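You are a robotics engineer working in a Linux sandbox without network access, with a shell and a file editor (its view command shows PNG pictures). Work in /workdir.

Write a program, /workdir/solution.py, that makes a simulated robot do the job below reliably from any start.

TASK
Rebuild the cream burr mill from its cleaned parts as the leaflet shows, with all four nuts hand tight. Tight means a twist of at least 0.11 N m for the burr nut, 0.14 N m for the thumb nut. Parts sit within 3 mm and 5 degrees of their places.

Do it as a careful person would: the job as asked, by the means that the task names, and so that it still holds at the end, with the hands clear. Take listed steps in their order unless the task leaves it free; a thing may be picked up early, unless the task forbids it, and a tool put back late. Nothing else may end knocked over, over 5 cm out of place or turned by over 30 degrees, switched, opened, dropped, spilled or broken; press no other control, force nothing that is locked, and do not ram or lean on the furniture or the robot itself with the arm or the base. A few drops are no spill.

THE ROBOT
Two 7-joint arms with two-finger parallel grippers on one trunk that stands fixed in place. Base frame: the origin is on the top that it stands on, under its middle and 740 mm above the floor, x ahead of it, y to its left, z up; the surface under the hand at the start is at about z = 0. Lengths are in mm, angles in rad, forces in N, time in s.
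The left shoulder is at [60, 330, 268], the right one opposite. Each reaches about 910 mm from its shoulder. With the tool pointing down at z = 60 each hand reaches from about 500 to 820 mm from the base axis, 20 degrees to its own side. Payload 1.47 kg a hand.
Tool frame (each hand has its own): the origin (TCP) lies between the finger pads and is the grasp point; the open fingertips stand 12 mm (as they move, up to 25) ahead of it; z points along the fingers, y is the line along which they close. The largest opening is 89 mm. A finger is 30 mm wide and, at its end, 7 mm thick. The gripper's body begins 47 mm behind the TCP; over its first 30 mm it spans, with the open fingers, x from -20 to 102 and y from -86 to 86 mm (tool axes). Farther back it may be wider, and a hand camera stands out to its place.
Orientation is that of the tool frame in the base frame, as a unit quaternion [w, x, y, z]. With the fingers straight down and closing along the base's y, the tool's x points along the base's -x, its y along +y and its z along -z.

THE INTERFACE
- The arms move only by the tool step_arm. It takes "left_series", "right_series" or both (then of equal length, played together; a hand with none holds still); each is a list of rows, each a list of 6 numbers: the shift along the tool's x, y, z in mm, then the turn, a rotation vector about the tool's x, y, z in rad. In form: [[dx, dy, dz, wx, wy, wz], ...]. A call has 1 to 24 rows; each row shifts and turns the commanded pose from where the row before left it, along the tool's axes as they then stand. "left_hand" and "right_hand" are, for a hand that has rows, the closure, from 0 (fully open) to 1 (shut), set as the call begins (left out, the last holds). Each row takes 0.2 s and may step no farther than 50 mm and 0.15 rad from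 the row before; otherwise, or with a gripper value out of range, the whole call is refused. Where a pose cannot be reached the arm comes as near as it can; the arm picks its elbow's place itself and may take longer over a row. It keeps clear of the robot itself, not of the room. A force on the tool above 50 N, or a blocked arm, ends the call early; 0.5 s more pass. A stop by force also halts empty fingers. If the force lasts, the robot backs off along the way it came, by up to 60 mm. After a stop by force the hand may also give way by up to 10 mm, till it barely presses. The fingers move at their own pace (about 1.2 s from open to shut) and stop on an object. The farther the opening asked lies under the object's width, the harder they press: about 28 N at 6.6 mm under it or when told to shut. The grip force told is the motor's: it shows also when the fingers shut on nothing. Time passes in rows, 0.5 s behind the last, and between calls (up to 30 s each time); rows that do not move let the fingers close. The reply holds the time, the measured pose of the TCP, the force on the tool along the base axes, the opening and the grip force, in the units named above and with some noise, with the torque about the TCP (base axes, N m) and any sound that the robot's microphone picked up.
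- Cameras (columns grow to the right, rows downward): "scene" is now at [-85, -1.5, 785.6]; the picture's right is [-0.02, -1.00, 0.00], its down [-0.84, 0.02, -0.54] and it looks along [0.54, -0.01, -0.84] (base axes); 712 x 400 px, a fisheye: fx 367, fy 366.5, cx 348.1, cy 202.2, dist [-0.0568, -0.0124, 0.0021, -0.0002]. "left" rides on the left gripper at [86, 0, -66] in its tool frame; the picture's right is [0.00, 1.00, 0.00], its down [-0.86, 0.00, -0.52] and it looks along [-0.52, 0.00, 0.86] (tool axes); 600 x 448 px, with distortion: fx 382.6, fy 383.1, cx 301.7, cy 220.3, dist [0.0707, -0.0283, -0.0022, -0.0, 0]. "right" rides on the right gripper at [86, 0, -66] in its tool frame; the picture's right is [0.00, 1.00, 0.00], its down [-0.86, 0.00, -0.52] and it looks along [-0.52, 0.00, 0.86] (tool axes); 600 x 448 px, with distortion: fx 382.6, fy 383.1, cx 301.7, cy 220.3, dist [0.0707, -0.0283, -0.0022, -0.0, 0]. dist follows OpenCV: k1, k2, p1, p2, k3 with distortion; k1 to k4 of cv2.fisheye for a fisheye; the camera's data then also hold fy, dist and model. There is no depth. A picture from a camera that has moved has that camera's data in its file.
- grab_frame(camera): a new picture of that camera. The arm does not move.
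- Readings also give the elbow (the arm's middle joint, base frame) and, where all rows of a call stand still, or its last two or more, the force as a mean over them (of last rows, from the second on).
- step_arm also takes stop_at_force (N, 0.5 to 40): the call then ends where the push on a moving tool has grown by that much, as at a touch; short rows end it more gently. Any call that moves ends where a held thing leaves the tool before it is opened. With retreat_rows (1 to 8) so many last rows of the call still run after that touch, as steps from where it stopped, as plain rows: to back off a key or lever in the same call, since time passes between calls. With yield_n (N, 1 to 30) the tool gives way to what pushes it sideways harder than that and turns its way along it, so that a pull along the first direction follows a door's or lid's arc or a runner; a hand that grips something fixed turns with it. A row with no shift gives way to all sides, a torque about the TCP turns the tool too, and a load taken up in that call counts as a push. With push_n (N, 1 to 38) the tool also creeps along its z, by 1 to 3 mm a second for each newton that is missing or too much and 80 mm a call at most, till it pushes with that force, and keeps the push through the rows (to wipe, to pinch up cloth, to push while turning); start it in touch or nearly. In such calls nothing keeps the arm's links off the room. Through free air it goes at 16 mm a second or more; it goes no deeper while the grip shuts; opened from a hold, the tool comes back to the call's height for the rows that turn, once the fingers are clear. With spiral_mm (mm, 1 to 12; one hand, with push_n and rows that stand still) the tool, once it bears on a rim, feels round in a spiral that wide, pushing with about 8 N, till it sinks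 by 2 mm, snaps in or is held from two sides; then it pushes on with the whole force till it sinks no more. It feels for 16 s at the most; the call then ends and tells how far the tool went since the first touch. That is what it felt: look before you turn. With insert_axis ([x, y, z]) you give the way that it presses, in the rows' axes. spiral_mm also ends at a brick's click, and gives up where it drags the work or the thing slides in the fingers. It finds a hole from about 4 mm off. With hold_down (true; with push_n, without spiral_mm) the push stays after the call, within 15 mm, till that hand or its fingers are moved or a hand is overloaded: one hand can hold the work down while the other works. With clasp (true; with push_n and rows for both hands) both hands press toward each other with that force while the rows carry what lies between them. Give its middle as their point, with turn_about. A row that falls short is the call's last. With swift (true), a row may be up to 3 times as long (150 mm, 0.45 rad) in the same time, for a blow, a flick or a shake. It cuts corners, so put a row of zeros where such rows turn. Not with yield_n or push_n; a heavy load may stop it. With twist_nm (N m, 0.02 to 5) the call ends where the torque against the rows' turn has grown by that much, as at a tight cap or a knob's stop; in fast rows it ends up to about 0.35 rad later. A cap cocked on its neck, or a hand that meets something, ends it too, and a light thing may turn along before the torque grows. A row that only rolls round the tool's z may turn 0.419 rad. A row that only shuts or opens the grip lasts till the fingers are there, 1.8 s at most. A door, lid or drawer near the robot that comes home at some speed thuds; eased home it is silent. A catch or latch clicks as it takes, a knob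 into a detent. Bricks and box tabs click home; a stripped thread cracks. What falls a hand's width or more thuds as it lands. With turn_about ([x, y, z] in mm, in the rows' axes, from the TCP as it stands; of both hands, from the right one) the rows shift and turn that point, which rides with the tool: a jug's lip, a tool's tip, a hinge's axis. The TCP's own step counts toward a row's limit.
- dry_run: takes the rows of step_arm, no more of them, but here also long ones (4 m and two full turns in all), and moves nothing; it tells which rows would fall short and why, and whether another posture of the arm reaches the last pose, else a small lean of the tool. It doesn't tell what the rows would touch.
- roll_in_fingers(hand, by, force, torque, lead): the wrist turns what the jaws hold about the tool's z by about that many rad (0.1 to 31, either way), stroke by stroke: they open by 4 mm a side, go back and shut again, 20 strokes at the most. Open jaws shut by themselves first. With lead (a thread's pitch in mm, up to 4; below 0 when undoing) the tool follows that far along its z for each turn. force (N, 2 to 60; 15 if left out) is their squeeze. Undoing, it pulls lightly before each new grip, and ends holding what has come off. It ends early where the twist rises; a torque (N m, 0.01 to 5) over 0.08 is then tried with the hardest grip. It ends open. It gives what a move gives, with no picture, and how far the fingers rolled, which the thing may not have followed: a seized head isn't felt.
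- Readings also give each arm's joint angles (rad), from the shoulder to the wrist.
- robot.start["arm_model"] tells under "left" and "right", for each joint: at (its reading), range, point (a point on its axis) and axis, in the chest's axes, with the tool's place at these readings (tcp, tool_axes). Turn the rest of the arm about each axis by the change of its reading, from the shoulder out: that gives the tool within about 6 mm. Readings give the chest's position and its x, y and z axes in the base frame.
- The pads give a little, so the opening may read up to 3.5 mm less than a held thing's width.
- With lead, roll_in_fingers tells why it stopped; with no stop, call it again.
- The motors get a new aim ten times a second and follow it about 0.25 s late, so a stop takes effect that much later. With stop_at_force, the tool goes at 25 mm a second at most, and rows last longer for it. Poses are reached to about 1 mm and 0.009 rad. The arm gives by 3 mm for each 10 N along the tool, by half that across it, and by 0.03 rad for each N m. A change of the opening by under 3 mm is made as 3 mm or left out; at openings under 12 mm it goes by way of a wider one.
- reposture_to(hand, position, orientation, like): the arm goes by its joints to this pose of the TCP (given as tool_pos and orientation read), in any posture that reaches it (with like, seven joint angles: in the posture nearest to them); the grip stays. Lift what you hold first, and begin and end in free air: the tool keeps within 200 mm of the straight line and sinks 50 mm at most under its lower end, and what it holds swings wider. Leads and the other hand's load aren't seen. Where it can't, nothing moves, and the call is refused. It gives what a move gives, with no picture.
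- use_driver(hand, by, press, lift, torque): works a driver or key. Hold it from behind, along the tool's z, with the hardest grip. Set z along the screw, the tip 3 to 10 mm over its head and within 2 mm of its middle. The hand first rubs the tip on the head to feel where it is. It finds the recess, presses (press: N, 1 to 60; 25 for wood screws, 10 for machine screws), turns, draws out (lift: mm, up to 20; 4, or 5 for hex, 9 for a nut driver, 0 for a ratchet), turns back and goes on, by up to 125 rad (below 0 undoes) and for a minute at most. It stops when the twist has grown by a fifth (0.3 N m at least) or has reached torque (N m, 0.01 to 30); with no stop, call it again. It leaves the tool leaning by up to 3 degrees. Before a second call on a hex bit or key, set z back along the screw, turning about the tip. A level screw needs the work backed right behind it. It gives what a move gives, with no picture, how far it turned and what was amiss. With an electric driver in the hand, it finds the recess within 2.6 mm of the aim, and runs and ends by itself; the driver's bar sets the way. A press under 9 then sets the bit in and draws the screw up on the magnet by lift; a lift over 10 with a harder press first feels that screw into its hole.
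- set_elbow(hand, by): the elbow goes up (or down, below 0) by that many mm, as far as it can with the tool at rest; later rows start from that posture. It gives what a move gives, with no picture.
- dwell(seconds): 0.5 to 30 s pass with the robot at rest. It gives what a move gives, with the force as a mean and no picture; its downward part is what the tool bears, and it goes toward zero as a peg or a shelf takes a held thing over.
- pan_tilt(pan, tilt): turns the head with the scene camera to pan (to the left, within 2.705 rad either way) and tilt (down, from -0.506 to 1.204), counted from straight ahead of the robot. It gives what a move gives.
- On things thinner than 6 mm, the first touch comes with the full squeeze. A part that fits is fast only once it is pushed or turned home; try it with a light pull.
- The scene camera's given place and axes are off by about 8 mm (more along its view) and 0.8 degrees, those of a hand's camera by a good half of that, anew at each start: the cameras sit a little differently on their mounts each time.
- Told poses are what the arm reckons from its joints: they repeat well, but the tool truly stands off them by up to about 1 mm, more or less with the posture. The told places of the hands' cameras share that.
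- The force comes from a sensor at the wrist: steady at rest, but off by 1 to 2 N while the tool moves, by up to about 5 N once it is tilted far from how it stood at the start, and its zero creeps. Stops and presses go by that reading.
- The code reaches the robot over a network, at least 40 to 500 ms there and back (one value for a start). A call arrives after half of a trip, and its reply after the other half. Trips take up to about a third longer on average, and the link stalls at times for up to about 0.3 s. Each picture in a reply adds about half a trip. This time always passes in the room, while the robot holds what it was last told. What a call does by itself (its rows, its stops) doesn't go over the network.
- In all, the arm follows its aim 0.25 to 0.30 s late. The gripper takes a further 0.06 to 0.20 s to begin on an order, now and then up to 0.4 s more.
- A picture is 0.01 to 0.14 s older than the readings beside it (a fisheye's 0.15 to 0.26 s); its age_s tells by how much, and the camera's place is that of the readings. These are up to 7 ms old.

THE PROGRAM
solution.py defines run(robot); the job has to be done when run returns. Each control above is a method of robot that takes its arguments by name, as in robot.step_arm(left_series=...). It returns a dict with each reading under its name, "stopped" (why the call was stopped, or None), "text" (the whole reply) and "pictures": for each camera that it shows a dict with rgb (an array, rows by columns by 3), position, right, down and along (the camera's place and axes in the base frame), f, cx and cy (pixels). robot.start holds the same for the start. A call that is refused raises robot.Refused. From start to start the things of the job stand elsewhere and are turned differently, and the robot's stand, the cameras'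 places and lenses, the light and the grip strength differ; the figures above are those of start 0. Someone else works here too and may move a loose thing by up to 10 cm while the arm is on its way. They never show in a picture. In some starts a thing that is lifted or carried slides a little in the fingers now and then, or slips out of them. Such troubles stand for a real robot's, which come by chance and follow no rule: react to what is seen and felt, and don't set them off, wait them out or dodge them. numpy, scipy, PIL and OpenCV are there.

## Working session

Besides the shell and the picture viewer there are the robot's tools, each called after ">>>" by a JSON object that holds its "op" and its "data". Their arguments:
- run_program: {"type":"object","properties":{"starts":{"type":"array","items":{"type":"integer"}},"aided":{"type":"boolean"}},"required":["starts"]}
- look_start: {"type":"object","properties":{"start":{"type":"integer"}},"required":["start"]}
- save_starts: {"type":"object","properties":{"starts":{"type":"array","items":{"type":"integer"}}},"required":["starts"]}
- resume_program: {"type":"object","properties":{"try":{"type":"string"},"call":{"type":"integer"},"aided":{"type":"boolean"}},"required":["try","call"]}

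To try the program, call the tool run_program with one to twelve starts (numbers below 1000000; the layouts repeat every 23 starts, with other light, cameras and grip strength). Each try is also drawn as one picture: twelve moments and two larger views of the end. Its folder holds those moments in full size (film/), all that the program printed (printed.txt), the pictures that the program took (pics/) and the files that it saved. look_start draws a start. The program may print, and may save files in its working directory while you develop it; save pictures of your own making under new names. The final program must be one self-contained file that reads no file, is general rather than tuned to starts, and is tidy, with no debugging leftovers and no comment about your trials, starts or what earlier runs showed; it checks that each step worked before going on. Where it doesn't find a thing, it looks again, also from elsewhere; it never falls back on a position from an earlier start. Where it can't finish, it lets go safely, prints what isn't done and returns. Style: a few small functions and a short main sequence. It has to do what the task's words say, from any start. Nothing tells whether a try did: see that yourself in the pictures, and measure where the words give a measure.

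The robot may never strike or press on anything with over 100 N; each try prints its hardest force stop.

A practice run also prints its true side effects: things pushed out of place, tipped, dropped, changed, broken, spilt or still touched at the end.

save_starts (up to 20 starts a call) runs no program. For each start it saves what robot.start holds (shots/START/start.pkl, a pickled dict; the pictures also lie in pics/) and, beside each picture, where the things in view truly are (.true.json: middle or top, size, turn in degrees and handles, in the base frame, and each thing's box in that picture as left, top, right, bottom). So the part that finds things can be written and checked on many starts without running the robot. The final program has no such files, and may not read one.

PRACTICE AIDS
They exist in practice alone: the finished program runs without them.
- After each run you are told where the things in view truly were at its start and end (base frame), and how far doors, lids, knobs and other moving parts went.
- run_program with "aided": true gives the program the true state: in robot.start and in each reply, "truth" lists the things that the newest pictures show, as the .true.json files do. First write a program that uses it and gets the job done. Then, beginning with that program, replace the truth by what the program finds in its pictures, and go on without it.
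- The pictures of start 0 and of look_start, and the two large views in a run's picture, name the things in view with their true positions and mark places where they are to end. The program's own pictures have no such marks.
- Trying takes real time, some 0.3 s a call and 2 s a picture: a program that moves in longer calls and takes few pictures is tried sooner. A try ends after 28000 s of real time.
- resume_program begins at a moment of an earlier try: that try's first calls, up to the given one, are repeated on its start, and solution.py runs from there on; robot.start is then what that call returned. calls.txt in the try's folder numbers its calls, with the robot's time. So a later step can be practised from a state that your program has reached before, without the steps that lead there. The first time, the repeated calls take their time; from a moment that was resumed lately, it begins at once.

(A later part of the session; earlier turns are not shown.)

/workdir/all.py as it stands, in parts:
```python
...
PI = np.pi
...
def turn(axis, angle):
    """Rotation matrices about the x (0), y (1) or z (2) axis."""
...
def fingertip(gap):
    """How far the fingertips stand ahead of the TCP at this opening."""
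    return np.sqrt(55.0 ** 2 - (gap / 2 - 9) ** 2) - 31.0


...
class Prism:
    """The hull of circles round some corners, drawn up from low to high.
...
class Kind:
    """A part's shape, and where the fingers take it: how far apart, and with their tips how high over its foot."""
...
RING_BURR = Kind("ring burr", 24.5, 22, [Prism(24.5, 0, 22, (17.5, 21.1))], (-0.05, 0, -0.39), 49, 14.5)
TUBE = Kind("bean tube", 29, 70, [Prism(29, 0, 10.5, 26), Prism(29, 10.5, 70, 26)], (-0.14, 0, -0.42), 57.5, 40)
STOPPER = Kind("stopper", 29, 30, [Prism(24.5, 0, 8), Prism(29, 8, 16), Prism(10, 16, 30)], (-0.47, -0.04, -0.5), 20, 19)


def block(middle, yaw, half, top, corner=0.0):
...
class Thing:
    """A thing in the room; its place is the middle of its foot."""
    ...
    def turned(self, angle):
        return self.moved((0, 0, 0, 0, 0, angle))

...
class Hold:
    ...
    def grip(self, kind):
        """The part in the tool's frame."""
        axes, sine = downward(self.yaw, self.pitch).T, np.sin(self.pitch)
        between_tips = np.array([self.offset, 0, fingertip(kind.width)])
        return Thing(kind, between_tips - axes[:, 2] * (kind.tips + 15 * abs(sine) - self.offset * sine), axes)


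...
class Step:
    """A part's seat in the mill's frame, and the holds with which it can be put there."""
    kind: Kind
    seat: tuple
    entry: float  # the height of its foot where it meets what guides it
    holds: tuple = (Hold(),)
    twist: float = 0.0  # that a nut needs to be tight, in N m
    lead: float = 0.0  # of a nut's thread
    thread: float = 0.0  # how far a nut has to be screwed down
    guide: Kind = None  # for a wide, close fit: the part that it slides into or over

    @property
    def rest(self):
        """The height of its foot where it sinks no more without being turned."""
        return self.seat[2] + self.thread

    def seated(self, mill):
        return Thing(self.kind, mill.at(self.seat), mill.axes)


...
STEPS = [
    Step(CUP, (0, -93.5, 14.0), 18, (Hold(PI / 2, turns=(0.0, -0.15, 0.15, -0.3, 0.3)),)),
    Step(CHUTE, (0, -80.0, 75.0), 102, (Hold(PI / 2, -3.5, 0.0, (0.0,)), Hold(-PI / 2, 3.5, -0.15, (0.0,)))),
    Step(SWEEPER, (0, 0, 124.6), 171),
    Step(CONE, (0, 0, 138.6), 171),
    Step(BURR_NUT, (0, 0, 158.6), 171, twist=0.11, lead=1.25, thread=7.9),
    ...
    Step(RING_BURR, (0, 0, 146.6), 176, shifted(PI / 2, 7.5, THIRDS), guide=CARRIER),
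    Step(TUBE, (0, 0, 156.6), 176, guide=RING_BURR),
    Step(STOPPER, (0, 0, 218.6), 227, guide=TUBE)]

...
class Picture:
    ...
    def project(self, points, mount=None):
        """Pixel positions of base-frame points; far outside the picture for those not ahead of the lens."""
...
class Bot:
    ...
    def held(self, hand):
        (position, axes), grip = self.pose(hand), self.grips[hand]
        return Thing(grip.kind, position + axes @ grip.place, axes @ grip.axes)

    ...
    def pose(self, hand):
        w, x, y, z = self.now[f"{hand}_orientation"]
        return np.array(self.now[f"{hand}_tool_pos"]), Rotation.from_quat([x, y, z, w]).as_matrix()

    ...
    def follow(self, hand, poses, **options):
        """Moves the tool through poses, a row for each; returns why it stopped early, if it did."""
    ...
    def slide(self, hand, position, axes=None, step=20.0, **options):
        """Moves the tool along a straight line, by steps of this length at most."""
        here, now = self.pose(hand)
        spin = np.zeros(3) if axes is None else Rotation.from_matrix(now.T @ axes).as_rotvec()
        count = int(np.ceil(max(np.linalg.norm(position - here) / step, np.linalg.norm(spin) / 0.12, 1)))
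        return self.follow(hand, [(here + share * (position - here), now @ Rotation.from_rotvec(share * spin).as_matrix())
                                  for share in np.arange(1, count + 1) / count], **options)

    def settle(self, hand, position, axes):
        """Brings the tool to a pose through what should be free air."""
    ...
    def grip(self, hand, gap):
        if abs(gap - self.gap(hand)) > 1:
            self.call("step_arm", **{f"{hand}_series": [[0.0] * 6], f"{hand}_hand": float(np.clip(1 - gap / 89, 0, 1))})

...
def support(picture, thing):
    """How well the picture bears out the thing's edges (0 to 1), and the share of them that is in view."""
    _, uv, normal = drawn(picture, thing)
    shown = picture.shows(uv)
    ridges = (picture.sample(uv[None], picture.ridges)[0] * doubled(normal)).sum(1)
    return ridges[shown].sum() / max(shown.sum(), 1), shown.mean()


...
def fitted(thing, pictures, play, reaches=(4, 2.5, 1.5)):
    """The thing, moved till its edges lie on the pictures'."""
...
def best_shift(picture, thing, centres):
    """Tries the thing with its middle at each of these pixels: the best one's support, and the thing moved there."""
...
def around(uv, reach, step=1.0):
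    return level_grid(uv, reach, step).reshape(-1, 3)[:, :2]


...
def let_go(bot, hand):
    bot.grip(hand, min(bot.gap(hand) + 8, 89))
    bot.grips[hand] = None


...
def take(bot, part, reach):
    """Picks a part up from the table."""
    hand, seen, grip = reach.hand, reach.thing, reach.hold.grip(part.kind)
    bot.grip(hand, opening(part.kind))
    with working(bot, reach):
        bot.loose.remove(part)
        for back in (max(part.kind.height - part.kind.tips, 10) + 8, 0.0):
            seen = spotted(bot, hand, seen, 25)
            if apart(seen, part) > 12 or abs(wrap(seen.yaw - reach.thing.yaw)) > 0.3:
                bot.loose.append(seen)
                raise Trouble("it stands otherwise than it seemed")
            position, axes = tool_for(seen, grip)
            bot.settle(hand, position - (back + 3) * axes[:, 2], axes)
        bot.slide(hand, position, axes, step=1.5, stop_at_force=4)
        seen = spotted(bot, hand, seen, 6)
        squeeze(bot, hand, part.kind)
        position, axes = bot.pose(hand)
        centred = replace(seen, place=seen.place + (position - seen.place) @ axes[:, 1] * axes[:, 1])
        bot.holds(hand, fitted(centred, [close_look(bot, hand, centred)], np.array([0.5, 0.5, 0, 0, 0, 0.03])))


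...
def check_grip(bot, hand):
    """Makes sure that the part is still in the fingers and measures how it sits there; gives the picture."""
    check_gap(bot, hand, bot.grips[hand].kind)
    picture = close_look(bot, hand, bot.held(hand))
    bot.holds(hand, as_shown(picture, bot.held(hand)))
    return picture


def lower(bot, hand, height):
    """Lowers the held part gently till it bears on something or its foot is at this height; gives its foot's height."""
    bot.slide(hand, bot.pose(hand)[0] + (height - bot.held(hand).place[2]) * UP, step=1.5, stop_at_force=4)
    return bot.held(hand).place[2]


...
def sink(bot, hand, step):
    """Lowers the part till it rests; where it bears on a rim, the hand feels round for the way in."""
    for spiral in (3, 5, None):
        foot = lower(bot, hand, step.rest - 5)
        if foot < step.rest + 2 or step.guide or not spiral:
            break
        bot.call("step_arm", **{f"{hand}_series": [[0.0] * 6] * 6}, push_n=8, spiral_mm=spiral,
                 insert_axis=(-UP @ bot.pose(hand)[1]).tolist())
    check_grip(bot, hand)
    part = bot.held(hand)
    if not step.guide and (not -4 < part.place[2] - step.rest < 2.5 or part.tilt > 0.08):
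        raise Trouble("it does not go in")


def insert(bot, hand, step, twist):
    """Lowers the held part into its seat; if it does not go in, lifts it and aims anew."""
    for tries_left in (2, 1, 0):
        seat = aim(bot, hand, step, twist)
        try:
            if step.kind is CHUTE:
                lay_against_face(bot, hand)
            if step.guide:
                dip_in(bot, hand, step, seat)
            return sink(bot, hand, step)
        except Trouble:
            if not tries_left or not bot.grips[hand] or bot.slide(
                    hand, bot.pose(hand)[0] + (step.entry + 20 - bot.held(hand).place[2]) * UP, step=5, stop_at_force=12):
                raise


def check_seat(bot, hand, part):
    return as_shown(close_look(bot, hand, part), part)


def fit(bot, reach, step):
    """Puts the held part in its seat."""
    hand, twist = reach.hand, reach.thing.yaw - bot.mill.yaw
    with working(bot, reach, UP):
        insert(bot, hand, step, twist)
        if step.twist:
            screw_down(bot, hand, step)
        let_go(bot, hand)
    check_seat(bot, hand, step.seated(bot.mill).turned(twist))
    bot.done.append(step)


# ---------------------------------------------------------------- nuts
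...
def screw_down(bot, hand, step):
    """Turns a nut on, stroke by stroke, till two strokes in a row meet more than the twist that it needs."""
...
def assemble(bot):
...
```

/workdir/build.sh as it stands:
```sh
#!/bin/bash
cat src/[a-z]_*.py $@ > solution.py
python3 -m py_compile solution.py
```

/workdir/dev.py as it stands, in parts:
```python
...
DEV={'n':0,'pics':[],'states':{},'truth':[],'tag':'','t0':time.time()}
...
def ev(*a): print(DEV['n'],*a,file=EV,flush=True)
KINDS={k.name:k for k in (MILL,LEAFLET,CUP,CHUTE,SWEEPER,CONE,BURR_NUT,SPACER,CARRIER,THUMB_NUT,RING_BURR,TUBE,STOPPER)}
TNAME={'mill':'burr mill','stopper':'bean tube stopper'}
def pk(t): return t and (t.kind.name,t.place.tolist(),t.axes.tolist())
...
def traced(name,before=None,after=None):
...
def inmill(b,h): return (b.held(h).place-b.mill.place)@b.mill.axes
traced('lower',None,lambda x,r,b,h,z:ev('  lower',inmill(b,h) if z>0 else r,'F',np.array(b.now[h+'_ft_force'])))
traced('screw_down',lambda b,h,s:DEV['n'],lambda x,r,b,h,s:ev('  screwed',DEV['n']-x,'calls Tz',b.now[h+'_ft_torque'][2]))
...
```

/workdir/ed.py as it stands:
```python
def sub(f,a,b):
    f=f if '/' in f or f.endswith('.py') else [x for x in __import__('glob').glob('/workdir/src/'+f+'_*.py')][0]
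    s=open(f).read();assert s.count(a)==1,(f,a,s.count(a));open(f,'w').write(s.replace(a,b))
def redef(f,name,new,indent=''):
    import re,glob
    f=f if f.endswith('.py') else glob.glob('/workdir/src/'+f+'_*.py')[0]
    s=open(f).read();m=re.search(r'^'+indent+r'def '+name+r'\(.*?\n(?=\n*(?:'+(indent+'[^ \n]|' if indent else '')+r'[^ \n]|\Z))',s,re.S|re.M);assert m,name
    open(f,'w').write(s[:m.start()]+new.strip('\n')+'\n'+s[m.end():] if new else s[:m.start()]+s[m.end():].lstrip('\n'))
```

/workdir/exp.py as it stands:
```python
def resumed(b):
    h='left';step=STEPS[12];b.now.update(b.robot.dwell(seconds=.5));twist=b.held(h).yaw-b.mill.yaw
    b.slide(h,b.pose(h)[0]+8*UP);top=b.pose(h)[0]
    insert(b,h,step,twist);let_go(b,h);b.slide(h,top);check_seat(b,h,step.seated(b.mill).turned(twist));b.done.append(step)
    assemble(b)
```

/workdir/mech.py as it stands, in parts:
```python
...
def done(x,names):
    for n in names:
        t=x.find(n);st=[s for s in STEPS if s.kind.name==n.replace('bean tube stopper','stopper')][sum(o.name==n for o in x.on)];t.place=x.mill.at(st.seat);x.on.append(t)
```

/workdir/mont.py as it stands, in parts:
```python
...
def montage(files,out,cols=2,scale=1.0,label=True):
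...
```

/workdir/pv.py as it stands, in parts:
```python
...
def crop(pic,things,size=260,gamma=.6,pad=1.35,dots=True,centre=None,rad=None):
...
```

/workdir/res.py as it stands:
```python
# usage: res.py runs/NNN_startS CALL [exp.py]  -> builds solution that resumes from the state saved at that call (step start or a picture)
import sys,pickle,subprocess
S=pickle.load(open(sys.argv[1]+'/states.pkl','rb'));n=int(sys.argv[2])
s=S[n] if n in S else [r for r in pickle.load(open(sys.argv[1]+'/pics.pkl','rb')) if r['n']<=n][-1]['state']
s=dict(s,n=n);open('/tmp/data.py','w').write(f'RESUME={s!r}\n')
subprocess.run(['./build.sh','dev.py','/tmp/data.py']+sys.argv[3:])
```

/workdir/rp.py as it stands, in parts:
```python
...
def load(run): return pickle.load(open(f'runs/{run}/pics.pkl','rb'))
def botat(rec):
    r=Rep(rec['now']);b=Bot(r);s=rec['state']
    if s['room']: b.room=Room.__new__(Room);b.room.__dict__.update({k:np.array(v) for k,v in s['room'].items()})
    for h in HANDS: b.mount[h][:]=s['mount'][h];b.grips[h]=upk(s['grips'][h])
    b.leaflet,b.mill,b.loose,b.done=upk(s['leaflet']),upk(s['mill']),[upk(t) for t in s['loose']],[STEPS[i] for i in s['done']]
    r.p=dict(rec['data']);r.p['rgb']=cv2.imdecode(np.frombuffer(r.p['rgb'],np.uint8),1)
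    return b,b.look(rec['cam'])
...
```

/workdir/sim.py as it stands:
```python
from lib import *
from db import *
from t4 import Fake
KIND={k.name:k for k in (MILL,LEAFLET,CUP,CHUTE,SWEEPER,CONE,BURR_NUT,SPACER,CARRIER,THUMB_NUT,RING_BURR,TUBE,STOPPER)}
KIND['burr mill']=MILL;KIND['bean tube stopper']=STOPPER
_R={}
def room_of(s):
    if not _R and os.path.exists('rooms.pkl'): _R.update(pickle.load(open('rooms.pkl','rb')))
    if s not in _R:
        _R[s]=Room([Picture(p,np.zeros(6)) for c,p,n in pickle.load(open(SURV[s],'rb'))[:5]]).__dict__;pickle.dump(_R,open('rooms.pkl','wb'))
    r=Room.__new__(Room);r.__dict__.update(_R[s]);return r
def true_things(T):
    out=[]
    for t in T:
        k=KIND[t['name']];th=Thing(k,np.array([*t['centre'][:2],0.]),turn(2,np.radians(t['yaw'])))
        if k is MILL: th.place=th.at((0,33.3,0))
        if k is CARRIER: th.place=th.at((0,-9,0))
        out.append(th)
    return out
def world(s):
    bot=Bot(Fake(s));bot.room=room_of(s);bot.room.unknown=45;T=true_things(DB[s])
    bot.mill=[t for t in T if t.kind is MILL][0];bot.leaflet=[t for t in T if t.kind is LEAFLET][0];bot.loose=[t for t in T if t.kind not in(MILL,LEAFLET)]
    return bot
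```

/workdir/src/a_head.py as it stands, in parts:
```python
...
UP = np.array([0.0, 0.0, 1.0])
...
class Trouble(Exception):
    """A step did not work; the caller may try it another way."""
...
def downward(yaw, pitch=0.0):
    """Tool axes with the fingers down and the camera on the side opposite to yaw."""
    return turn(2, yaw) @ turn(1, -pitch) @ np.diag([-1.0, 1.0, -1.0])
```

View /tmp/v.png

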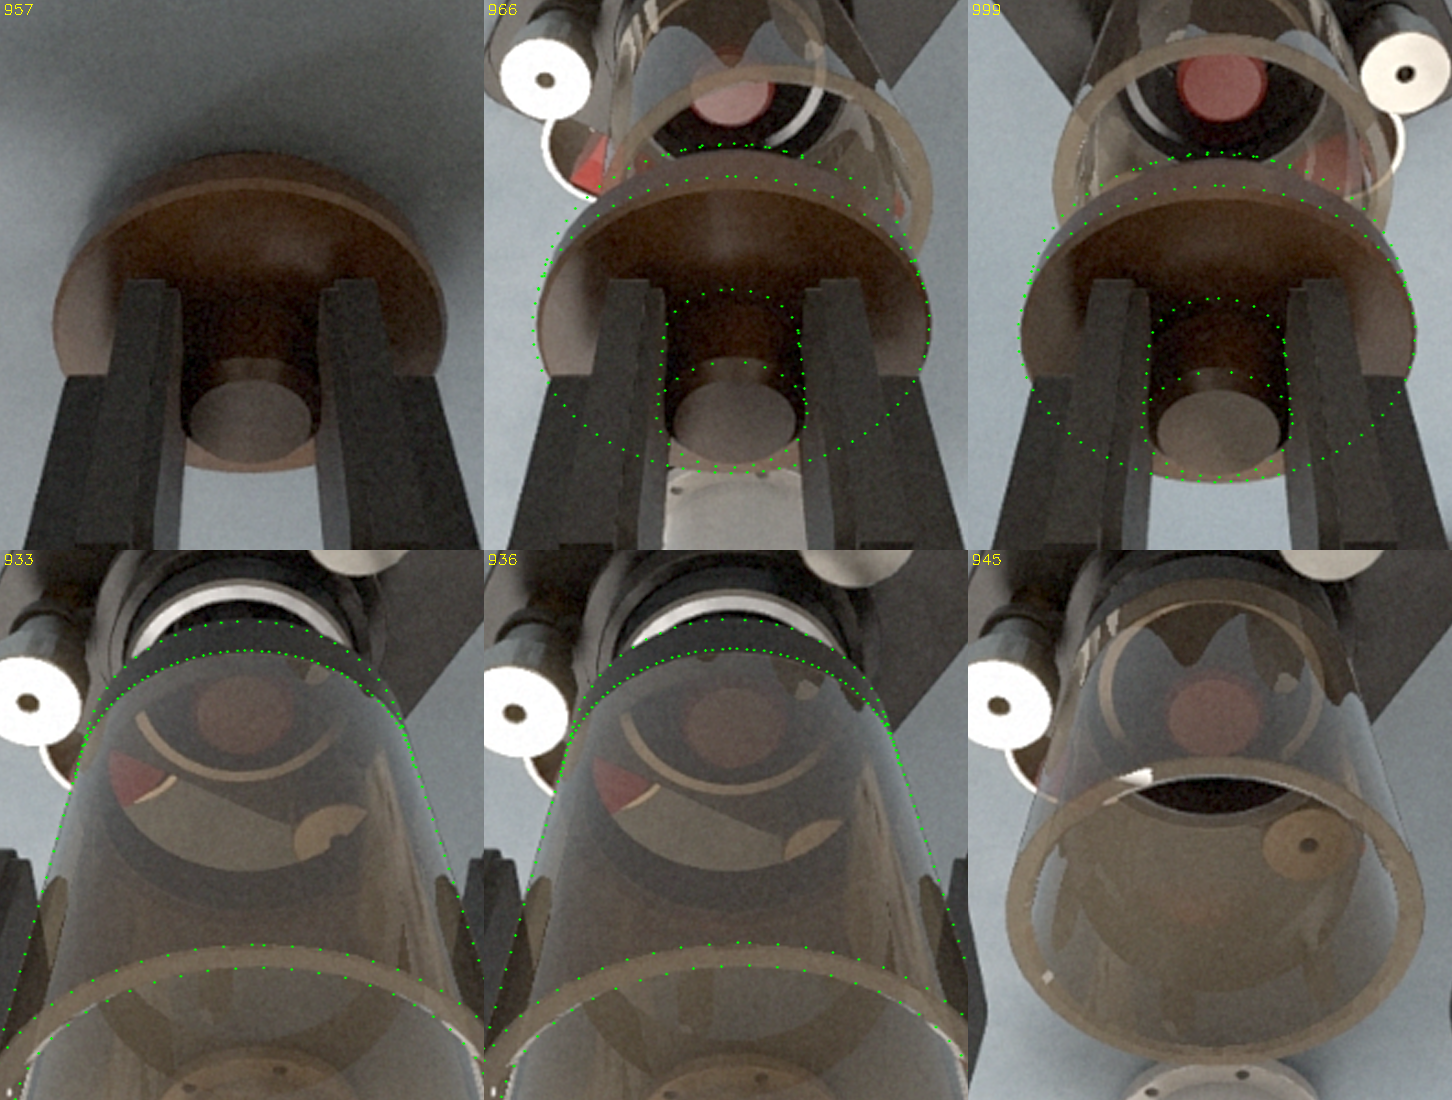

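```bash
cd /workdir && cat p6.py | head -60; cat pv.py | head -40
```

```text
from pv import *
x,_=pickle.load(open('ba2.pkl','rb'));M={'left':x[:6].copy(),'right':x[6:12].copy()}
P5=pickle.load(open('runs/005_start2/pics.pkl','rb'));P6=pickle.load(open('runs/006_start2/pics.pkl','rb'));T=true_things(DB[2])
K=dict(sweeper=SWEEPER,cone=CONE,ring=RING_BURR,carrier=CARRIER,spacer=SPACER,thumb=THUMB_NUT,nut=BURR_NUT,stopper=STOPPER,tube=TUBE,chute=CHUTE,cup=CUP)
def views(name):
    k=K[name];out=[]
    own='left' if k in (STOPPER,TUBE,CHUTE) else 'right'
    for i,(tag,p,n) in enumerate(P6):
        if not tag.startswith(name+'_'): continue
        side=tag.endswith('side');h=other_hand(own) if side else own
        pic=mkpic(p,M[h],89 if side else k.width+(0 if tag.endswith('held') else 24))
        tr=[t for t in n['truth'] if KIND[t['name']] is k]
        if not tr: continue
        tr=min(tr,key=lambda t:np.linalg.norm(np.subtract(t['centre'],pic.tool[0])) if not side else -t['centre'][2])
        t=true_things([tr])[0];t.place[2]=tr['foot_top_z'][0]
        out.append((tag,pic,t,t.place[2]>5))
    for tag,p,n in P5[8:]:
        for t in T:
            if t.kind is not k: continue
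            pic=mkpic(p,M['right']);uv=pic.project(t.middle)
            if pic.inside(uv,50) and pic.shows(uv) and np.linalg.norm(pic.camera()[0]-t.middle)<260 and not T[0].hides(t.place[None],pic.camera()[0])[0]: out.append((tag,pic,t,False))
    res=[]
    for tag,pic,t,free in out:
        c=around(pic.project(t.middle),16)
        _,uv,nm=drawn(pic,t);tried=c[:,None]+uv-pic.project(t.middle)
        sc=((pic.sample(tried,pic.ridges)*doubled(nm)).sum(-1)*pic.shows(tried)).sum(1);d=c[sc.argmax()]-pic.project(t.middle)
        e,ax=pic.camera();t=replace(t,place=t.place+ax[:,:2]@d*((t.middle-e)@ax[:,2])/382)
        play=np.array([5,5,2,0.02*free,0.02*free,0.1*(k.alike<24)])
        res.append((tag,pic,fitted(t,[pic],play),play))
    return res
SH=dict(
 sweeper=(lambda p:[Prism(p[0],0,p[1],p[3]),Prism(p[2],p[1],14,p[3])],[24.5,3,9,4.3]),
 cone=(lambda p:[Prism(p[0],0,p[1],p[3]),Prism((p[0],p[2]),p[1],20,p[3])],[16,4,9.5,4.3]),
 ring=(lambda p:[Prism(p[0],0,22,(p[1],p[2]))],[24.3,17,21]),
 carrier=(lambda p:[Prism(p[0],0,p[1],p[2]),Prism(p[3],p[1],16,p[4]),*(Prism(p[5],0,p[1],p[6],[np.array(a)*p[7]/44]) for a in STUDS)],[33,6,20,29,25,9,4,44]),
 spacer=(lambda p:[Prism(p[0],0,16,p[1])],[7,3.7]),
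 thumb=(lambda p:[Prism(p[0],0,p[1],p[3]),Prism(p[2],p[1],25,p[3])],[8,13,11,2.7]),
 nut=(lambda p:[Prism(p[0],0,p[1]),Prism((p[2],p[3]),p[1],17)],[10.2,13.5,10.5,9.3]),
 stopper=(lambda p:[Prism(p[0],0,p[1]),Prism(p[2],p[1],p[3]),Prism(p[4],p[3],30)],[24.5,8,29,16,10]),
 tube=(lambda p:[Prism(p[0],0,p[1],p[2]),Prism(p[3],p[1],70,p[4])],[29,10,25.5,29,25.5]),
 cup=(lambda p:[Prism(p[0],0,52,p[1])],[27,25]))
def score(V,k,refit):
    s=0
    for i,(tag,pic,t,play) in enumerate(V):
        t=replace(t,kind=k)
        if refit: t=fitted(t,[pic],play,reaches=(2,1.5));V[i]=(tag,pic,t,play)
        s+=support(pic,t)[0]
    return s/len(V)
if __name__=='__main__':
  ims=[]
  for name in sys.argv[1:]:
    V=views(name);f,p=SH[name];p=np.array(p,float);mk=lambda p:replace(K[name],prisms=f(p))
    s0=score(V,mk(p),True)
    for rep in range(4):
        for j in range(len(p)):
            ds=np.arange(-8,9)*(0.25 if rep<2 else .1);sc=[score(V,mk(p+d*np.eye(len(p))[j]),False) for d in ds]
            p[j]+=ds[np.argmax(np.convolve(sc,[.25,.5,.25],'same'))]
        s1=score(V,mk(p),True)
    print(name,len(V),round(s0,2),round(s1,2),p)
    for tag,pic,t,play in [v for v in V if v[0].endswith(('side','held','above'))][:4]: ims.append(label(crop(pic,[t],400 if len(sys.argv)<5 else 260,pad=1.1),tag))
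from sim import *
def crop(pic,things,size=260,gamma=.6,pad=1.35,dots=True,centre=None,rad=None):
    t=things[0];eye=pic.camera()[0];c=t.at((0,0,t.kind.height/2)) if centre is None else centre
    uv=pic.project(c);r=(rad or np.hypot(t.kind.radius,t.kind.height/2)*pad)*pic.data['f']/((c-eye)@pic.camera()[1][:,2]);k=size/2/r
    M=np.array([[k,0,size/2-k*uv[0]],[0,k,size/2-k*uv[1]]])
    im=cv2.warpAffine(pic.rgb[...,::-1].copy(),M,(size,size),flags=cv2.INTER_CUBIC);im=(255*(im/255.)**gamma).astype(np.uint8)
    if dots:
        for t in things:
            for p in pic.project(t.at(t.edges(eye)[0]))@M[:,:2].T+M[:,2]:
                if np.abs(p).max()<5000: cv2.circle(im,(int(p[0]*8),int(p[1]*8)),7,(0,255,0),-1,cv2.LINE_AA,3)
    return im
def label(im,s): cv2.putText(im,s,(3,12),0,0.4,(0,255,255),1);return im
def pose_of(n,h):
    w,x,y,z=n[h+'_orientation'];return np.array(n[h+'_tool_pos']),Rotation.from_quat([x,y,z,w]).as_matrix()
CAM=np.array([[0,1,0],[-0.856,0,-0.517],[-0.517,0,0.856]]).T
def mkpic(p,mount=None,gap=89,n=None,h=None):
    pic=Picture(p,np.zeros(6) if mount is None else mount.copy());ax=pic.told_axes@CAM.T;u,_,v=np.linalg.svd(ax);ax=u@v
    pic.tool=pic.told_place-ax@EYE,ax
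    if n is not None:
        gap=n[h+'_finger_gap'];pic.tool=np.array(n[h+'_tool_pos']),ax;pic.told_place=pic.tool[0]+ax@EYE
    pic.gap=gap;pic.blind=pic.covered([fingers(*pic.tool,gap)],3);return pic
```

```bash
cd /workdir && cat > p12.py <<'E'
from rp import *
P=load('034_start2');P2=load('030_start2')
V=[]
for PP,ns in ((P,(950,952,955,957,966,984,986,989,991,999)),(P2,(946,948,951,953,962,964))):
  for n in ns:
    rec=min(PP,key=lambda r:abs(r['n']-n));b,p=botat(rec)
    tr=[t for t in rec['now']['truth'] if t['name']=='bean tube stopper'][0]
    if tr['tilt']: continue
    t=Thing(STOPPER,np.r_[tr['centre'][:2],tr['foot_top_z'][0]].astype(float))
    t=best_shift(p,t,around(p.project(t.middle),8))[1]
    V.append([rec['n'],p,t,np.array([2,2,0.01 if t.place[2]<1 else 1.5,0,0,0]),t.place.copy(),tr])
f=lambda p:[Prism(24.5,0,p[0]),Prism(p[1],p[0],16-p[2]),Prism((p[1],p[1]-p[3]),16-p[2],16),Prism(p[4],16,30-p[5]),Prism((p[4],p[4]-p[6]),30-p[5],30)]
def score(k,refit):
    s=0
    for v in V:
        t=replace(v[2],kind=k)
        if refit: t=v[2]=fitted(t,[v[1]],v[3],reaches=(3,2,1.5))
        s+=support(v[1],t)[0]
    return s/len(V)
print(len(V),score(STOPPER,True))
p=np.array([8,29,1.2,1.2,10,1.5,1.5]);mk=lambda p:replace(STOPPER,prisms=f(p))
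print(score(mk(p),True))
for rep in range(4):
    for j in range(len(p)):
        ds=np.arange(-5,6)*(0.2 if rep<2 else .1);sc=[score(mk(np.maximum(p+d*np.eye(len(p))[j],.05)),False) for d in ds]
        p[j]+=ds[np.argmax(np.convolve(sc,[.25,.5,.25],'same'))]
    print(score(mk(p),True),p)
for v in V: print(v[0],np.round(v[2].place-np.r_[v[5]['centre'][:2],v[5]['foot_top_z'][0]],1),round(support(v[1],v[2])[0],2))
montage([crop(v[1],[v[2]],400,pad=1.1) for v in V[:6]],'/tmp/v.png',3)
E
python3 p12.py
```

```text
16 0.36958021391620055
0.4430965548888698
0.5085497001785098 [ 8.6 29.2  1.   1.2 10.   1.9  2.1]
0.5083489858682088 [ 8.8 29.2  1.   1.2 10.   1.9  2.1]
0.5132916651935954 [ 8.7 29.2  1.   1.1 10.1  1.8  2.1]
0.513317941447533 [ 8.7 29.2  1.   1.1 10.1  1.8  2.1]
950 [-0.1  1.   0. ] 0.58
952 [-0.2  0.8 -0. ] 0.48
955 [-0.5  0.7 -0. ] 0.52
957 [-0.8  0.2  0. ] 0.55
966 [-0.1 -0.1  0.5] 0.52
984 [ 0.2 -0.4 -0. ] 0.48
986 [ 0.1  0.1 -0. ] 0.48
989 [-0.5  0.5  0. ] 0.48
991 [-0.1  0.7  0. ] 0.46
999 [0.2 0.6 0.7] 0.5
945 [-0.1  0.8  0. ] 0.57
948 [-0.3  0.6 -0. ] 0.52
951 [-0.4 -0.1  0. ] 0.52
953 [-0.4 -0.1  0. ] 0.54
962 [-0.6  0.4  0.3] 0.5
964 [-0.3  0.6  0.4] 0.51
```

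```bash
cd /workdir
python3 - <<'E'
from ed import *
sub('c','STOPPER = Kind("stopper", 29, 30, [Prism(24.5, 0, 8), Prism(29, 8, 16), Prism(10, 16, 30)], (-0.47, -0.04, -0.5), 20, 19)',
'''STOPPER = Kind("stopper", 29, 30, [
    Prism(24.5, 0, 8.7), Prism(29.2, 8.7, 15), Prism((29.2, 28.1), 15, 16), Prism(10, 16, 28.2), Prism((10, 7.9), 28.2, 30)],
    (-0.47, -0.04, -0.5), 20, 19)''')
sub('c','''    guide: Kind = None  # for a wide, close fit: the part that it slides into or over
''','''    guide: Kind = None  # for a wide, close fit: the part that it slides into or over
    press: tuple = ()  # for a push fit: the fingers' gap to press it home, and the height over its foot where they bear
''')
sub('c','guide=RING_BURR)','guide=RING_BURR, press=(48, 70))')
sub('c','guide=TUBE)','guide=TUBE, press=(30, 16))')
sub('k','''    if not step.guide and (not -4 < part.place[2] - step.rest < 2.5 or part.tilt > 0.08):''','''    if not -4 < part.place[2] - step.rest < 2.5 or part.tilt > 0.08:''')
sub('k','''def lower(bot, hand, height):''','''def lower(bot, hand, height, force=4):''')
sub('k','''step=1.5, stop_at_force=4)
    return bot.held''','''step=1.5, stop_at_force=force)
    return bot.held''')
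sub('k','''            return sink(bot, hand, step)
''','''            return lower(bot, hand, step.rest - 5, 12) if step.press else sink(bot, hand, step)
''')
sub('k','''def check_seat(''','''def press_home(bot, hand, step, part):
    """Presses a push fit home with the fingertips, and feels by their height that it sits."""
    (gap, height), (position, axes) = step.press, bot.pose(hand)
    home = np.r_[part.place[:2], step.seat[2] + height + fingertip(gap)]
    bot.settle(hand, np.r_[position[:2], home[2] + 14], axes)
    bot.grip(hand, gap)
    bot.settle(hand, home + 13 * UP, downward(np.arctan2(-axes[0, 1], axes[1, 1]), 0.0))
    for force in (20, 36):
        bot.slide(hand, home - 16 * UP, step=1.2, stop_at_force=force)
        if -4 < bot.pose(hand)[0][2] - home[2] < 1.8:
            return
    raise Trouble("it does not go home")


def check_seat(''')
sub('k','''            screw_down(bot, hand, step)
        let_go(bot, hand)
''','''            screw_down(bot, hand, step)
        part = bot.held(hand)
        let_go(bot, hand)
        if step.press:
            press_home(bot, hand, step, part)
''')
sub('dev.py',"traced('lower',None,lambda x,r,b,h,z:","traced('press_home',None,lambda x,r,b,h,s,p:ev('  pressed',round(b.pose(h)[0][2]-(s.seat[2]+s.press[1]+fingertip(s.press[0])),1),'F',np.array(b.now[h+'_ft_force'])))\ntraced('lower',None,lambda x,r,b,h,z,*a:")
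E
cat src/a_head.py; python3 res.py runs/030_start2 896 exp.py
```

```text
"""Rebuilds the burr mill from its parts, in the leaflet's order.

Lengths are in mm, angles in rad, forces in N.  The mill's own frame has its
origin on the table under the shaft, and its front (cup and chute) toward -y.
"""
from collections import Counter
from contextlib import contextmanager, suppress
from copy import copy
from dataclasses import dataclass, field, replace
from functools import cached_property

import cv2
import numpy as np
from scipy.ndimage import map_coordinates
from scipy.optimize import least_squares, linear_sum_assignment
from scipy.spatial import ConvexHull
from scipy.spatial.distance import cdist
from scipy.spatial.transform import Rotation

PI = np.pi
UP = np.array([0.0, 0.0, 1.0])
HANDS = ("left", "right")


class Trouble(Exception):
    """A step did not work; the caller may try it another way."""


class Blocked(Trouble):
    """The arm did not get where it was to go."""


class Refusal(Blocked):
    """The robot did not take a call."""


def wrap(angle):
    return (angle + PI) % (2 * PI) - PI


def unit(v):
    return v / (np.linalg.norm(v, axis=-1, keepdims=True) + 1e-12)


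def turn(axis, angle):
    """Rotation matrices about the x (0), y (1) or z (2) axis."""
    i, j = (axis + 1) % 3, (axis + 2) % 3
    m = np.zeros(np.shape(angle) + (3, 3))
    m[..., axis, axis] = 1
    m[..., i, i] = m[..., j, j] = np.cos(angle)
    m[..., j, i] = np.sin(angle)
    m[..., i, j] = -np.sin(angle)
    return m


def apply(m, v):
    return (m @ np.asarray(v, float)[..., None])[..., 0]


def downward(yaw, pitch=0.0):
    """Tool axes with the fingers down and the camera on the side opposite to yaw."""
    return turn(2, yaw) @ turn(1, -pitch) @ np.diag([-1.0, 1.0, -1.0])
```

>>> {"op": "resume_program", "data": {"try": "030_start2", "call": 896, "aided": true}}

```text
start 2: the program ran to its end; ended at 3242 s after 942 calls; force stops 0; side effects: none; picture: runs/035_start2/film.png
truly, at the start (base frame, mm): burr mill middle [416.0, -218.0, 86.0], turned -106.0 degrees; dosing cup middle [135.0, -108.0, 26.0], turned -9.0 degrees; chute middle [544.0, -63.0, 17.0], turned 77.0 degrees; sweeper wheel middle [317.0, -91.0, 7.0], turned -90.0 degrees; cone burr middle [184.0, -222.0, 10.0], turned 46.0 degrees; burr carrier middle [354.0, -415.0, 8.0], turned 48.0 degrees; spacer middle [448.0, -506.0, 8.0], turned 155.0 degrees; bean tube middle [422.0, 234.0, 35.0], turned -76.0 degrees; bean tube stopper middle [328.0, 176.0, 15.0], turned 106.0 degrees; burr nut middle [177.0, 42.0, 9.0], turned 14.0 degrees; thumb nut middle [374.0, -593.0, 13.0], turned 116.0 degrees; thumb nut middle [363.0, -646.0, 13.0], turned 77.0 degrees; leaflet middle [583.0, -607.0, 133.0], turned -93.0 degrees
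truly, at the end (base frame, mm): burr mill middle [415.0, -219.0, 86.0], turned -106.0 degrees; dosing cup middle [356.0, -202.0, 40.0], turned -125.0 degrees; chute middle [370.0, -207.0, 92.0], turned -106.0 degrees; bean tube stopper middle [328.0, 176.0, 15.0], turned 106.0 degrees
bean tube: it does not go home; trying again
bean tube: it is not to be seen; trying again
bean tube: it is not to be seen; trying again
bean tube: it is not to be seen; trying again
bean tube: it is not to be seen; trying again
bean tube: it is not to be seen; trying again
```

```bash
cd /workdir && cut -c1-420 runs/035_start2/ev.txt | sed -n '8,34p'; tail -2 runs/035_start2/ev.txt | cut -c1-700; awk '$1>=935 && $1<=955' runs/035_start2/log.txt | sed 's/q \[[^]]*\]//' | cut -c1-260
```

```text
909   seat [-0.4 -0.2 -0.9] t0 e(0.2,0.9,-0.3) 0.59/1.00
909 STEP 13 bean tube t=1716 real=47
909  take right pitch 0.0 cost 0.4 [421.3 238.7]
916   spot 2.7 e(-0.8,2.1,0.0) 0.46/1.00 c0.54
919   spot 0.6 e(-0.8,1.5,0.0) 0.45/1.00 c0.47
922   spot 1.0 e(-1.0,0.5,0.0) 0.39/0.82 c0.75
925  took 58.1 22.8 [-0.5 -0.1  0.1]
933   grip [0.1 0.1 0. ] t0 e(-0.2,0.8,0.2) 0.45/0.57
933   mill [0.3 0.1 0. ] e(2.0,1.5,0.0) y-0.2 0.67/0.39 seat [-1.2  0.3  0.6]
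935   grip [0.  0.1 0.1] t0 e(0.0,1.0,0.1) 0.43/0.57
935   mill [-0.1 -0.1  0. ] e(1.8,1.5,0.0) y-0.2 0.65/0.41 seat [-0.8  0.4  1.2]
939   grip [ 0.4 -0.2  1.6] t0 e(0.1,0.9,2.9) TILT1 0.33/0.55
940   lower [ -1.5   1.5 164.8] F [ 1.6  1.  -0.2]
946   x press_home it does not go home
947   x fit it does not go home
947   x carry_out it does not go home
1102 survey 39 pics, missing ['bean tube']
1102 STEP 13 bean tube t=2039 real=355
1102   x carry_out it is not to be seen
1245 survey 37 pics, missing ['bean tube']
1245 STEP 13 bean tube t=2273 real=525
1245   x carry_out it is not to be seen
1390 survey 39 pics, missing ['bean tube']
1390 STEP 13 bean tube t=2506 real=688
1390   x carry_out it is not to be seen
1531 survey 40 pics, missing ['bean tube']
1531 STEP 13 bean tube t=2740 real=848
1837 TRUTH [('burr mill', [0.0, 171.0], 0), ('dosing cup', [14.0, 66.0], 0), ('chute', [74.0, 110.0], 2), ('cone burr', [139.0, 159.0], 0), ('burr carrier', [141.0, 157.0], 0), ('ring burr', [146.0, 168.0], 0), ('bean tube stopper', [0.0, 30.0], 0), ('thumb nut', [146.0, 171.0], 0), ('thumb nut', [146.0, 171.0], 0)]
1837 END real=1198 cpu=74
935 grab_frame {'camera': 'right'} 
936 1760.9 step_arm {'right_series': (2, [-0.1, -0.45, 10.11, 0.0, 0.0, -0.0]), 'stop_at_force': 6} [ -0.6  -0.3 240.1] F [-0.9  0.1 -0.2] Tz 0.03 gap 58.1 22.9  
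937 1762.1 step_arm {'right_series': (1, [-6.91, 0.34, 5.15, 0.0, 0.07, 0.0]), 'stop_at_force': 6} [  3.9  -6.3 234.9] F [-0.8  0.1 -0.4] Tz 0.02 gap 58.1 23.0  
938 1767.0 step_arm {'right_series': (20, [6.02, -0.51, 10.2, -0.0, -0.07, -0.0]), 'stop_at_force': 14} [ -0.2  -0.9 225.6] F [-0.9  0.3  2. ] Tz 0.03 gap 58.1 23.2  
939 grab_frame {'camera': 'right'} 
940 1770.2 step_arm {'right_series': (11, [-0.07, 0.05, 15.32, 0.0, 0.0, 0.0]), 'stop_at_force': 12} [ -0.8   0.8 223.5] F [ 1.6  1.  -0.2] Tz 0.01 gap 58.1 22.1  stopped in row 8 (right hand): the force on the tool changed by as much as was asked; the command
941 1771.9 step_arm {'right_series': (1, [0.0, 0.0, 0.0, 0.0, 0.0, 0.0]), 'right_hand': 0.2573033707865169} [ -0.5  -1.3 223.5] F [-0.8  0.4  0.2] Tz 0.02 gap 66.0 0.1  
942 1774.3 step_arm {'right_series': (4, [0.03, -0.23, -39.01, 0.0, 0.0, 0.0]), 'stop_at_force': 6} [ -0.3  -1.1 263.1] F [-0.9  0.3  0.2] Tz 0.02 gap 66.0 0.0  
943 1775.8 step_arm {'right_series': (1, [0.0, 0.0, 0.0, 0.0, 0.0, 0.0]), 'right_hand': 0.4606741573033708} [ -0.5  -1.1 263.2] F [-1.   0.3  0.1] Tz 0.02 gap 47.9 0.1  
944 1776.8 step_arm {'right_series': (1, [2.72, 0.37, 1.69, -0.01, -0.0, -0.0]), 'stop_at_force': 6} [ -1.9   1.6 261.5] F [-0.8  0.3  0.4] Tz 0.02 gap 47.9 0.0  
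945 1781.3 step_arm {'right_series': (24, [-0.26, 0.18, 27.83, 0.0, 0.0, 0.0]), 'stop_at_force': 20} [ -2.1   2.8 253.9] F [-0.6  0.4  2.2] Tz 0.02 gap 45.6 0.0  stopped in row 18 (right hand): the force on the tool changed by as much as was asked; the command
946 1786.3 step_arm {'right_series': (18, [-1.56, -0.19, 21.38, 0.0, 0.0, 0.0]), 'stop_at_force': 36} [  2.1   3.5 238.7] F [-0.2 -8.  13.3] Tz 0.0 gap 47.3 3.7  
947 1788.5 step_arm {'right_series': (1, [0.19, 0.16, -17.23, 0.0, 0.0, 0.0]), 'stop_at_force': 10} [ -0.9   0.4 250. ] F [-1.2  0.2  3.9] Tz 0.02 gap 47.6 0.1  
948 1791.1 reposture_to {'hand': 'right'} [-47.3  95.8 638.5] F [-1.4  0.4 -0.2] Tz -0.08 gap 47.9 0.0  
949 1793.5 reposture_to {'hand': 'right'} [  72.1 -102.6 1023.4] F [-1.8  0.1  0.3] Tz -0.08 gap 47.9 0.0  
950 1796.0 step_arm {'left_series': (1, [0.0, 0.0, 0.0, 0.0, 0.0, 0.0]), 'left_hand': 0.0} [ 194.5   89.1 1024.1] F [-0.1  0.   0.4] Tz 0.03 gap 88.7 0.0  
951 1797.9 reposture_to {'hand': 'left'} [400.1  18.4 707.2] F [-0.5  0.1  0.6] Tz 0.05 gap 88.7 0.1  
952 1799.9 reposture_to {'hand': 'left'} [441.3 155.8 328.8] F [-0.5  0.3  0.7] Tz 0.01 gap 88.7 0.1  
953 grab_frame {'camera': 'left'} 
954 1802.8 reposture_to {'hand': 'left'} [511.6  50.2 390.4] F [-0.8  0.6  0.4] Tz 0.01 gap 88.7 0.1  
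955 1804.4 reposture_to {'hand': 'left'} [559.9 -74.7 408.3] F [-0.5 -0.2  0.7] Tz 0.04 gap 88.7 0.2  
```

View /workdir/runs/035_start2/film.png

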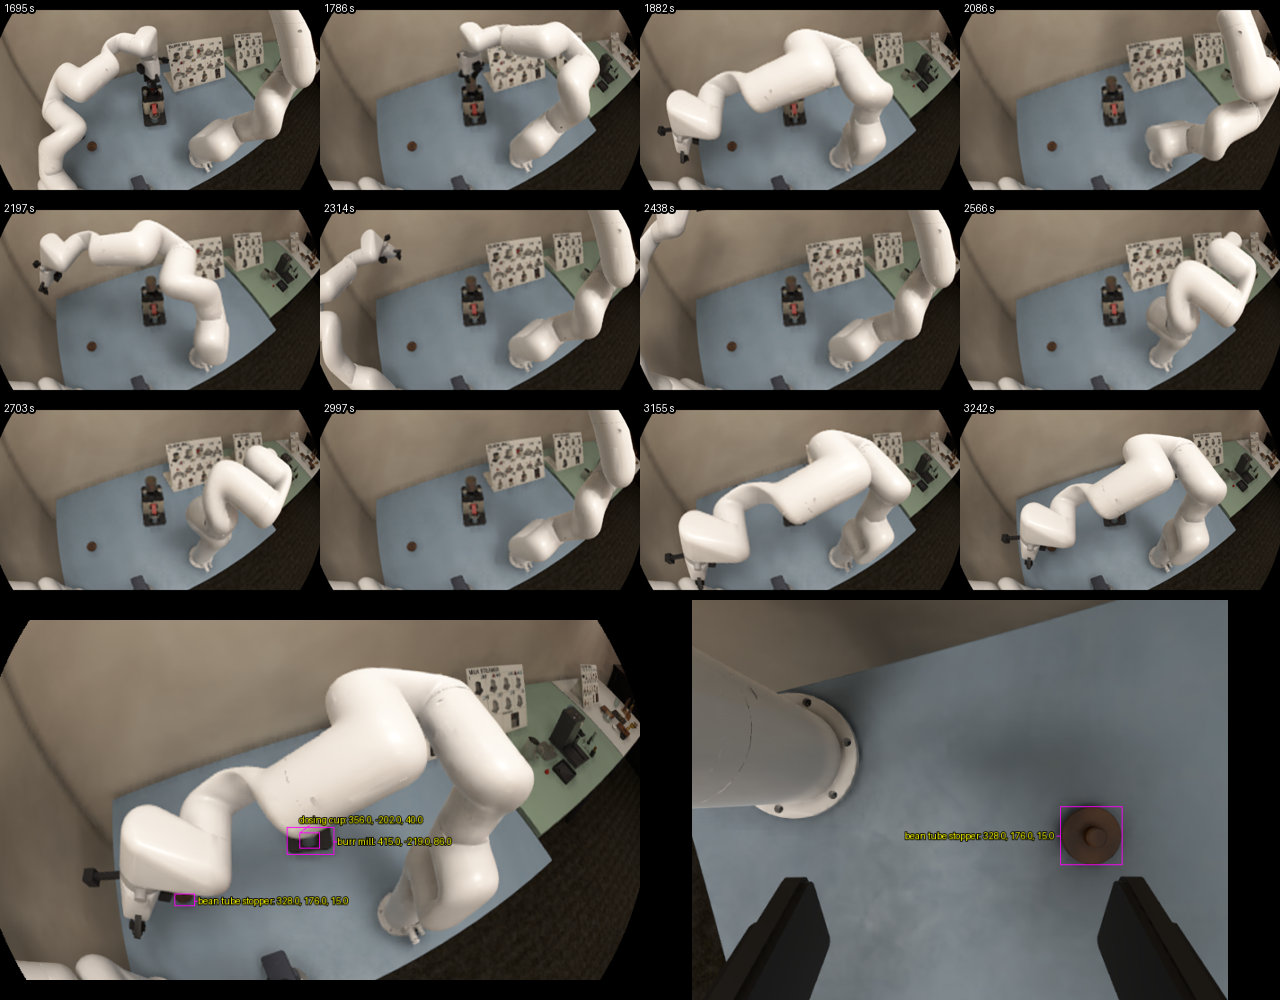

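```bash
cd /workdir && grep -n "heard" runs/035_start2/log.txt | cut -c1-100 | head; python3 - <<'E'
from rp import *
print([ (g,round(float(fingertip(g)),1)) for g in (0,20,30,48,52,58,66,89)])
P=load('035_start2')
for r in P:
    t=[x for x in r['now']['truth'] if x['name']=='bean tube']
    if t and r['n']>930: print(r['n'],r['cam'],t[0]['centre'],t[0]['foot_top_z'],t[0]['tilt'])
E
```

```text
[(0, 23.3), (20, 24.0), (30, 23.7), (48, 21.9), (52, 21.3), (58, 20.2), (66, 18.5), (89, 11.0)]
933 right [448.0, -228.0, 231.0] [196.0, 266.0] 0
935 right [448.0, -228.0, 225.0] [190.0, 260.0] 0
939 right [448.0, -227.0, 200.0] [164.0, 236.0] 1
953 left [448.0, -226.0, 192.0] [157.0, 228.0] 1
958 left [448.0, -226.0, 192.0] [157.0, 228.0] 1
965 right [448.0, -226.0, 192.0] [157.0, 228.0] 1
973 left [448.0, -226.0, 192.0] [157.0, 228.0] 1
1015 left [448.0, -226.0, 192.0] [157.0, 228.0] 1
1017 left [448.0, -226.0, 192.0] [157.0, 228.0] 1
1121 left [448.0, -226.0, 192.0] [157.0, 228.0] 1
1128 right [448.0, -226.0, 192.0] [157.0, 228.0] 1
1131 right [448.0, -226.0, 192.0] [157.0, 228.0] 1
1134 right [448.0, -226.0, 192.0] [157.0, 228.0] 1
1138 right [448.0, -226.0, 192.0] [157.0, 228.0] 1
1141 right [448.0, -226.0, 192.0] [157.0, 228.0] 1
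1144 right [448.0, -226.0, 192.0] [157.0, 228.0] 1
1148 right [448.0, -226.0, 192.0] [157.0, 228.0] 1
1153 right [448.0, -226.0, 192.0] [157.0, 228.0] 1
1156 right [448.0, -226.0, 192.0] [157.0, 228.0] 1
1159 right [448.0, -226.0, 192.0] [157.0, 228.0] 1
1169 left [448.0, -226.0, 192.0] [157.0, 228.0] 1
1211 left [448.0, -226.0, 192.0] [157.0, 228.0] 1
1269 left [448.0, -226.0, 192.0] [157.0, 228.0] 1
1271 left [448.0, -226.0, 192.0] [157.0, 228.0] 1
1278 right [448.0, -226.0, 192.0] [157.0, 228.0] 1
1280 right [448.0, -226.0, 192.0] [157.0, 228.0] 1
1282 right [448.0, -226.0, 192.0] [157.0, 228.0] 1
1286 right [448.0, -226.0, 192.0] [157.0, 228.0] 1
1289 right [448.0, -226.0, 192.0] [157.0, 228.0] 1
1292 right [448.0, -226.0, 192.0] [157.0, 228.0] 1
1295 right [448.0, -226.0, 192.0] [157.0, 228.0] 1
1298 right [448.0, -226.0, 192.0] [157.0, 228.0] 1
1301 right [448.0, -226.0, 192.0] [157.0, 228.0] 1
1309 left [448.0, -226.0, 192.0] [157.0, 228.0] 1
1312 left [448.0, -226.0, 192.0] [157.0, 228.0] 1
1350 left [448.0, -226.0, 192.0] [157.0, 228.0] 1
1361 left [448.0, -226.0, 192.0] [157.0, 228.0] 1
1412 left [448.0, -226.0, 192.0] [157.0, 228.0] 1
1553 left [448.0, -226.0, 192.0] [157.0, 228.0] 1
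1595 left [448.0, -226.0, 192.0] [157.0, 228.0] 1
1671 right [448.0, -226.0, 192.0] [157.0, 228.0] 1
1705 left [448.0, -226.0, 192.0] [157.0, 228.0] 1
1708 left [448.0, -226.0, 192.0] [157.0, 228.0] 1
1715 right [448.0, -226.0, 192.0] [157.0, 228.0] 1
1718 right [448.0, -226.0, 192.0] [157.0, 228.0] 1
1720 right [448.0, -226.0, 192.0] [157.0, 228.0] 1
1723 right [448.0, -226.0, 192.0] [157.0, 228.0] 1
1725 right [448.0, -226.0, 192.0] [157.0, 228.0] 1
1728 right [448.0, -226.0, 192.0] [157.0, 228.0] 1
1731 right [448.0, -226.0, 192.0] [157.0, 228.0] 1
1734 right [448.0, -226.0, 192.0] [157.0, 228.0] 1
1736 right [448.0, -226.0, 192.0] [157.0, 228.0] 1
1750 left [448.0, -226.0, 192.0] [157.0, 228.0] 1
1793 left [448.0, -226.0, 192.0] [157.0, 228.0] 1
```

```bash
cd /workdir
cat > exp.py <<'E'
def tr(name):
    t=[x for x in DEV['truth'] if x['name']==name];return t and (t[0]['foot_top_z'],t[0]['tilt'],t[0]['centre'])
def work_in(b,h,step):
    for force,r in ((8,0),(8,1.0),(8,1.0),(12,1.0),(12,1.0),(18,1.0)):
        position,axes=b.pose(h)
        circle=r*turn(2,np.arange(24)*PI/4)[:,:,0]*(np.arange(24)<22)[:,None]
        b.follow(h,[(position+c,axes) for c in circle],push_n=force)
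        f=np.array(b.now[h+'_ft_force']);z=b.held(h).place[2];check_grip(b,h)
        ev('   work',force,r,'z',round(z,1),round(b.held(h).place[2],1),'F',f,tr(TNAME.get(step.kind.name,step.kind.name)))
_lower=lower
def lower(b,h,z,force=4):
    if force==12: return work_in(b,h,STEPS[len(b.done)])
    return _lower(b,h,z,force)
def press_home(b,h,s,p): pass
def recover(b,p): raise RuntimeError('stop')
def resumed(b):
    h='left';step=STEPS[12];b.now.update(b.robot.dwell(seconds=.5));twist=b.held(h).yaw-b.mill.yaw
    b.slide(h,b.pose(h)[0]+8*UP);top=b.pose(h)[0]
    insert(b,h,step,twist);let_go(b,h);b.slide(h,top);check_seat(b,h,step.seated(b.mill).turned(twist));b.done.append(step)
    assemble(b)
E
python3 res.py runs/030_start2 896 exp.py
```

```text
(no output)
```

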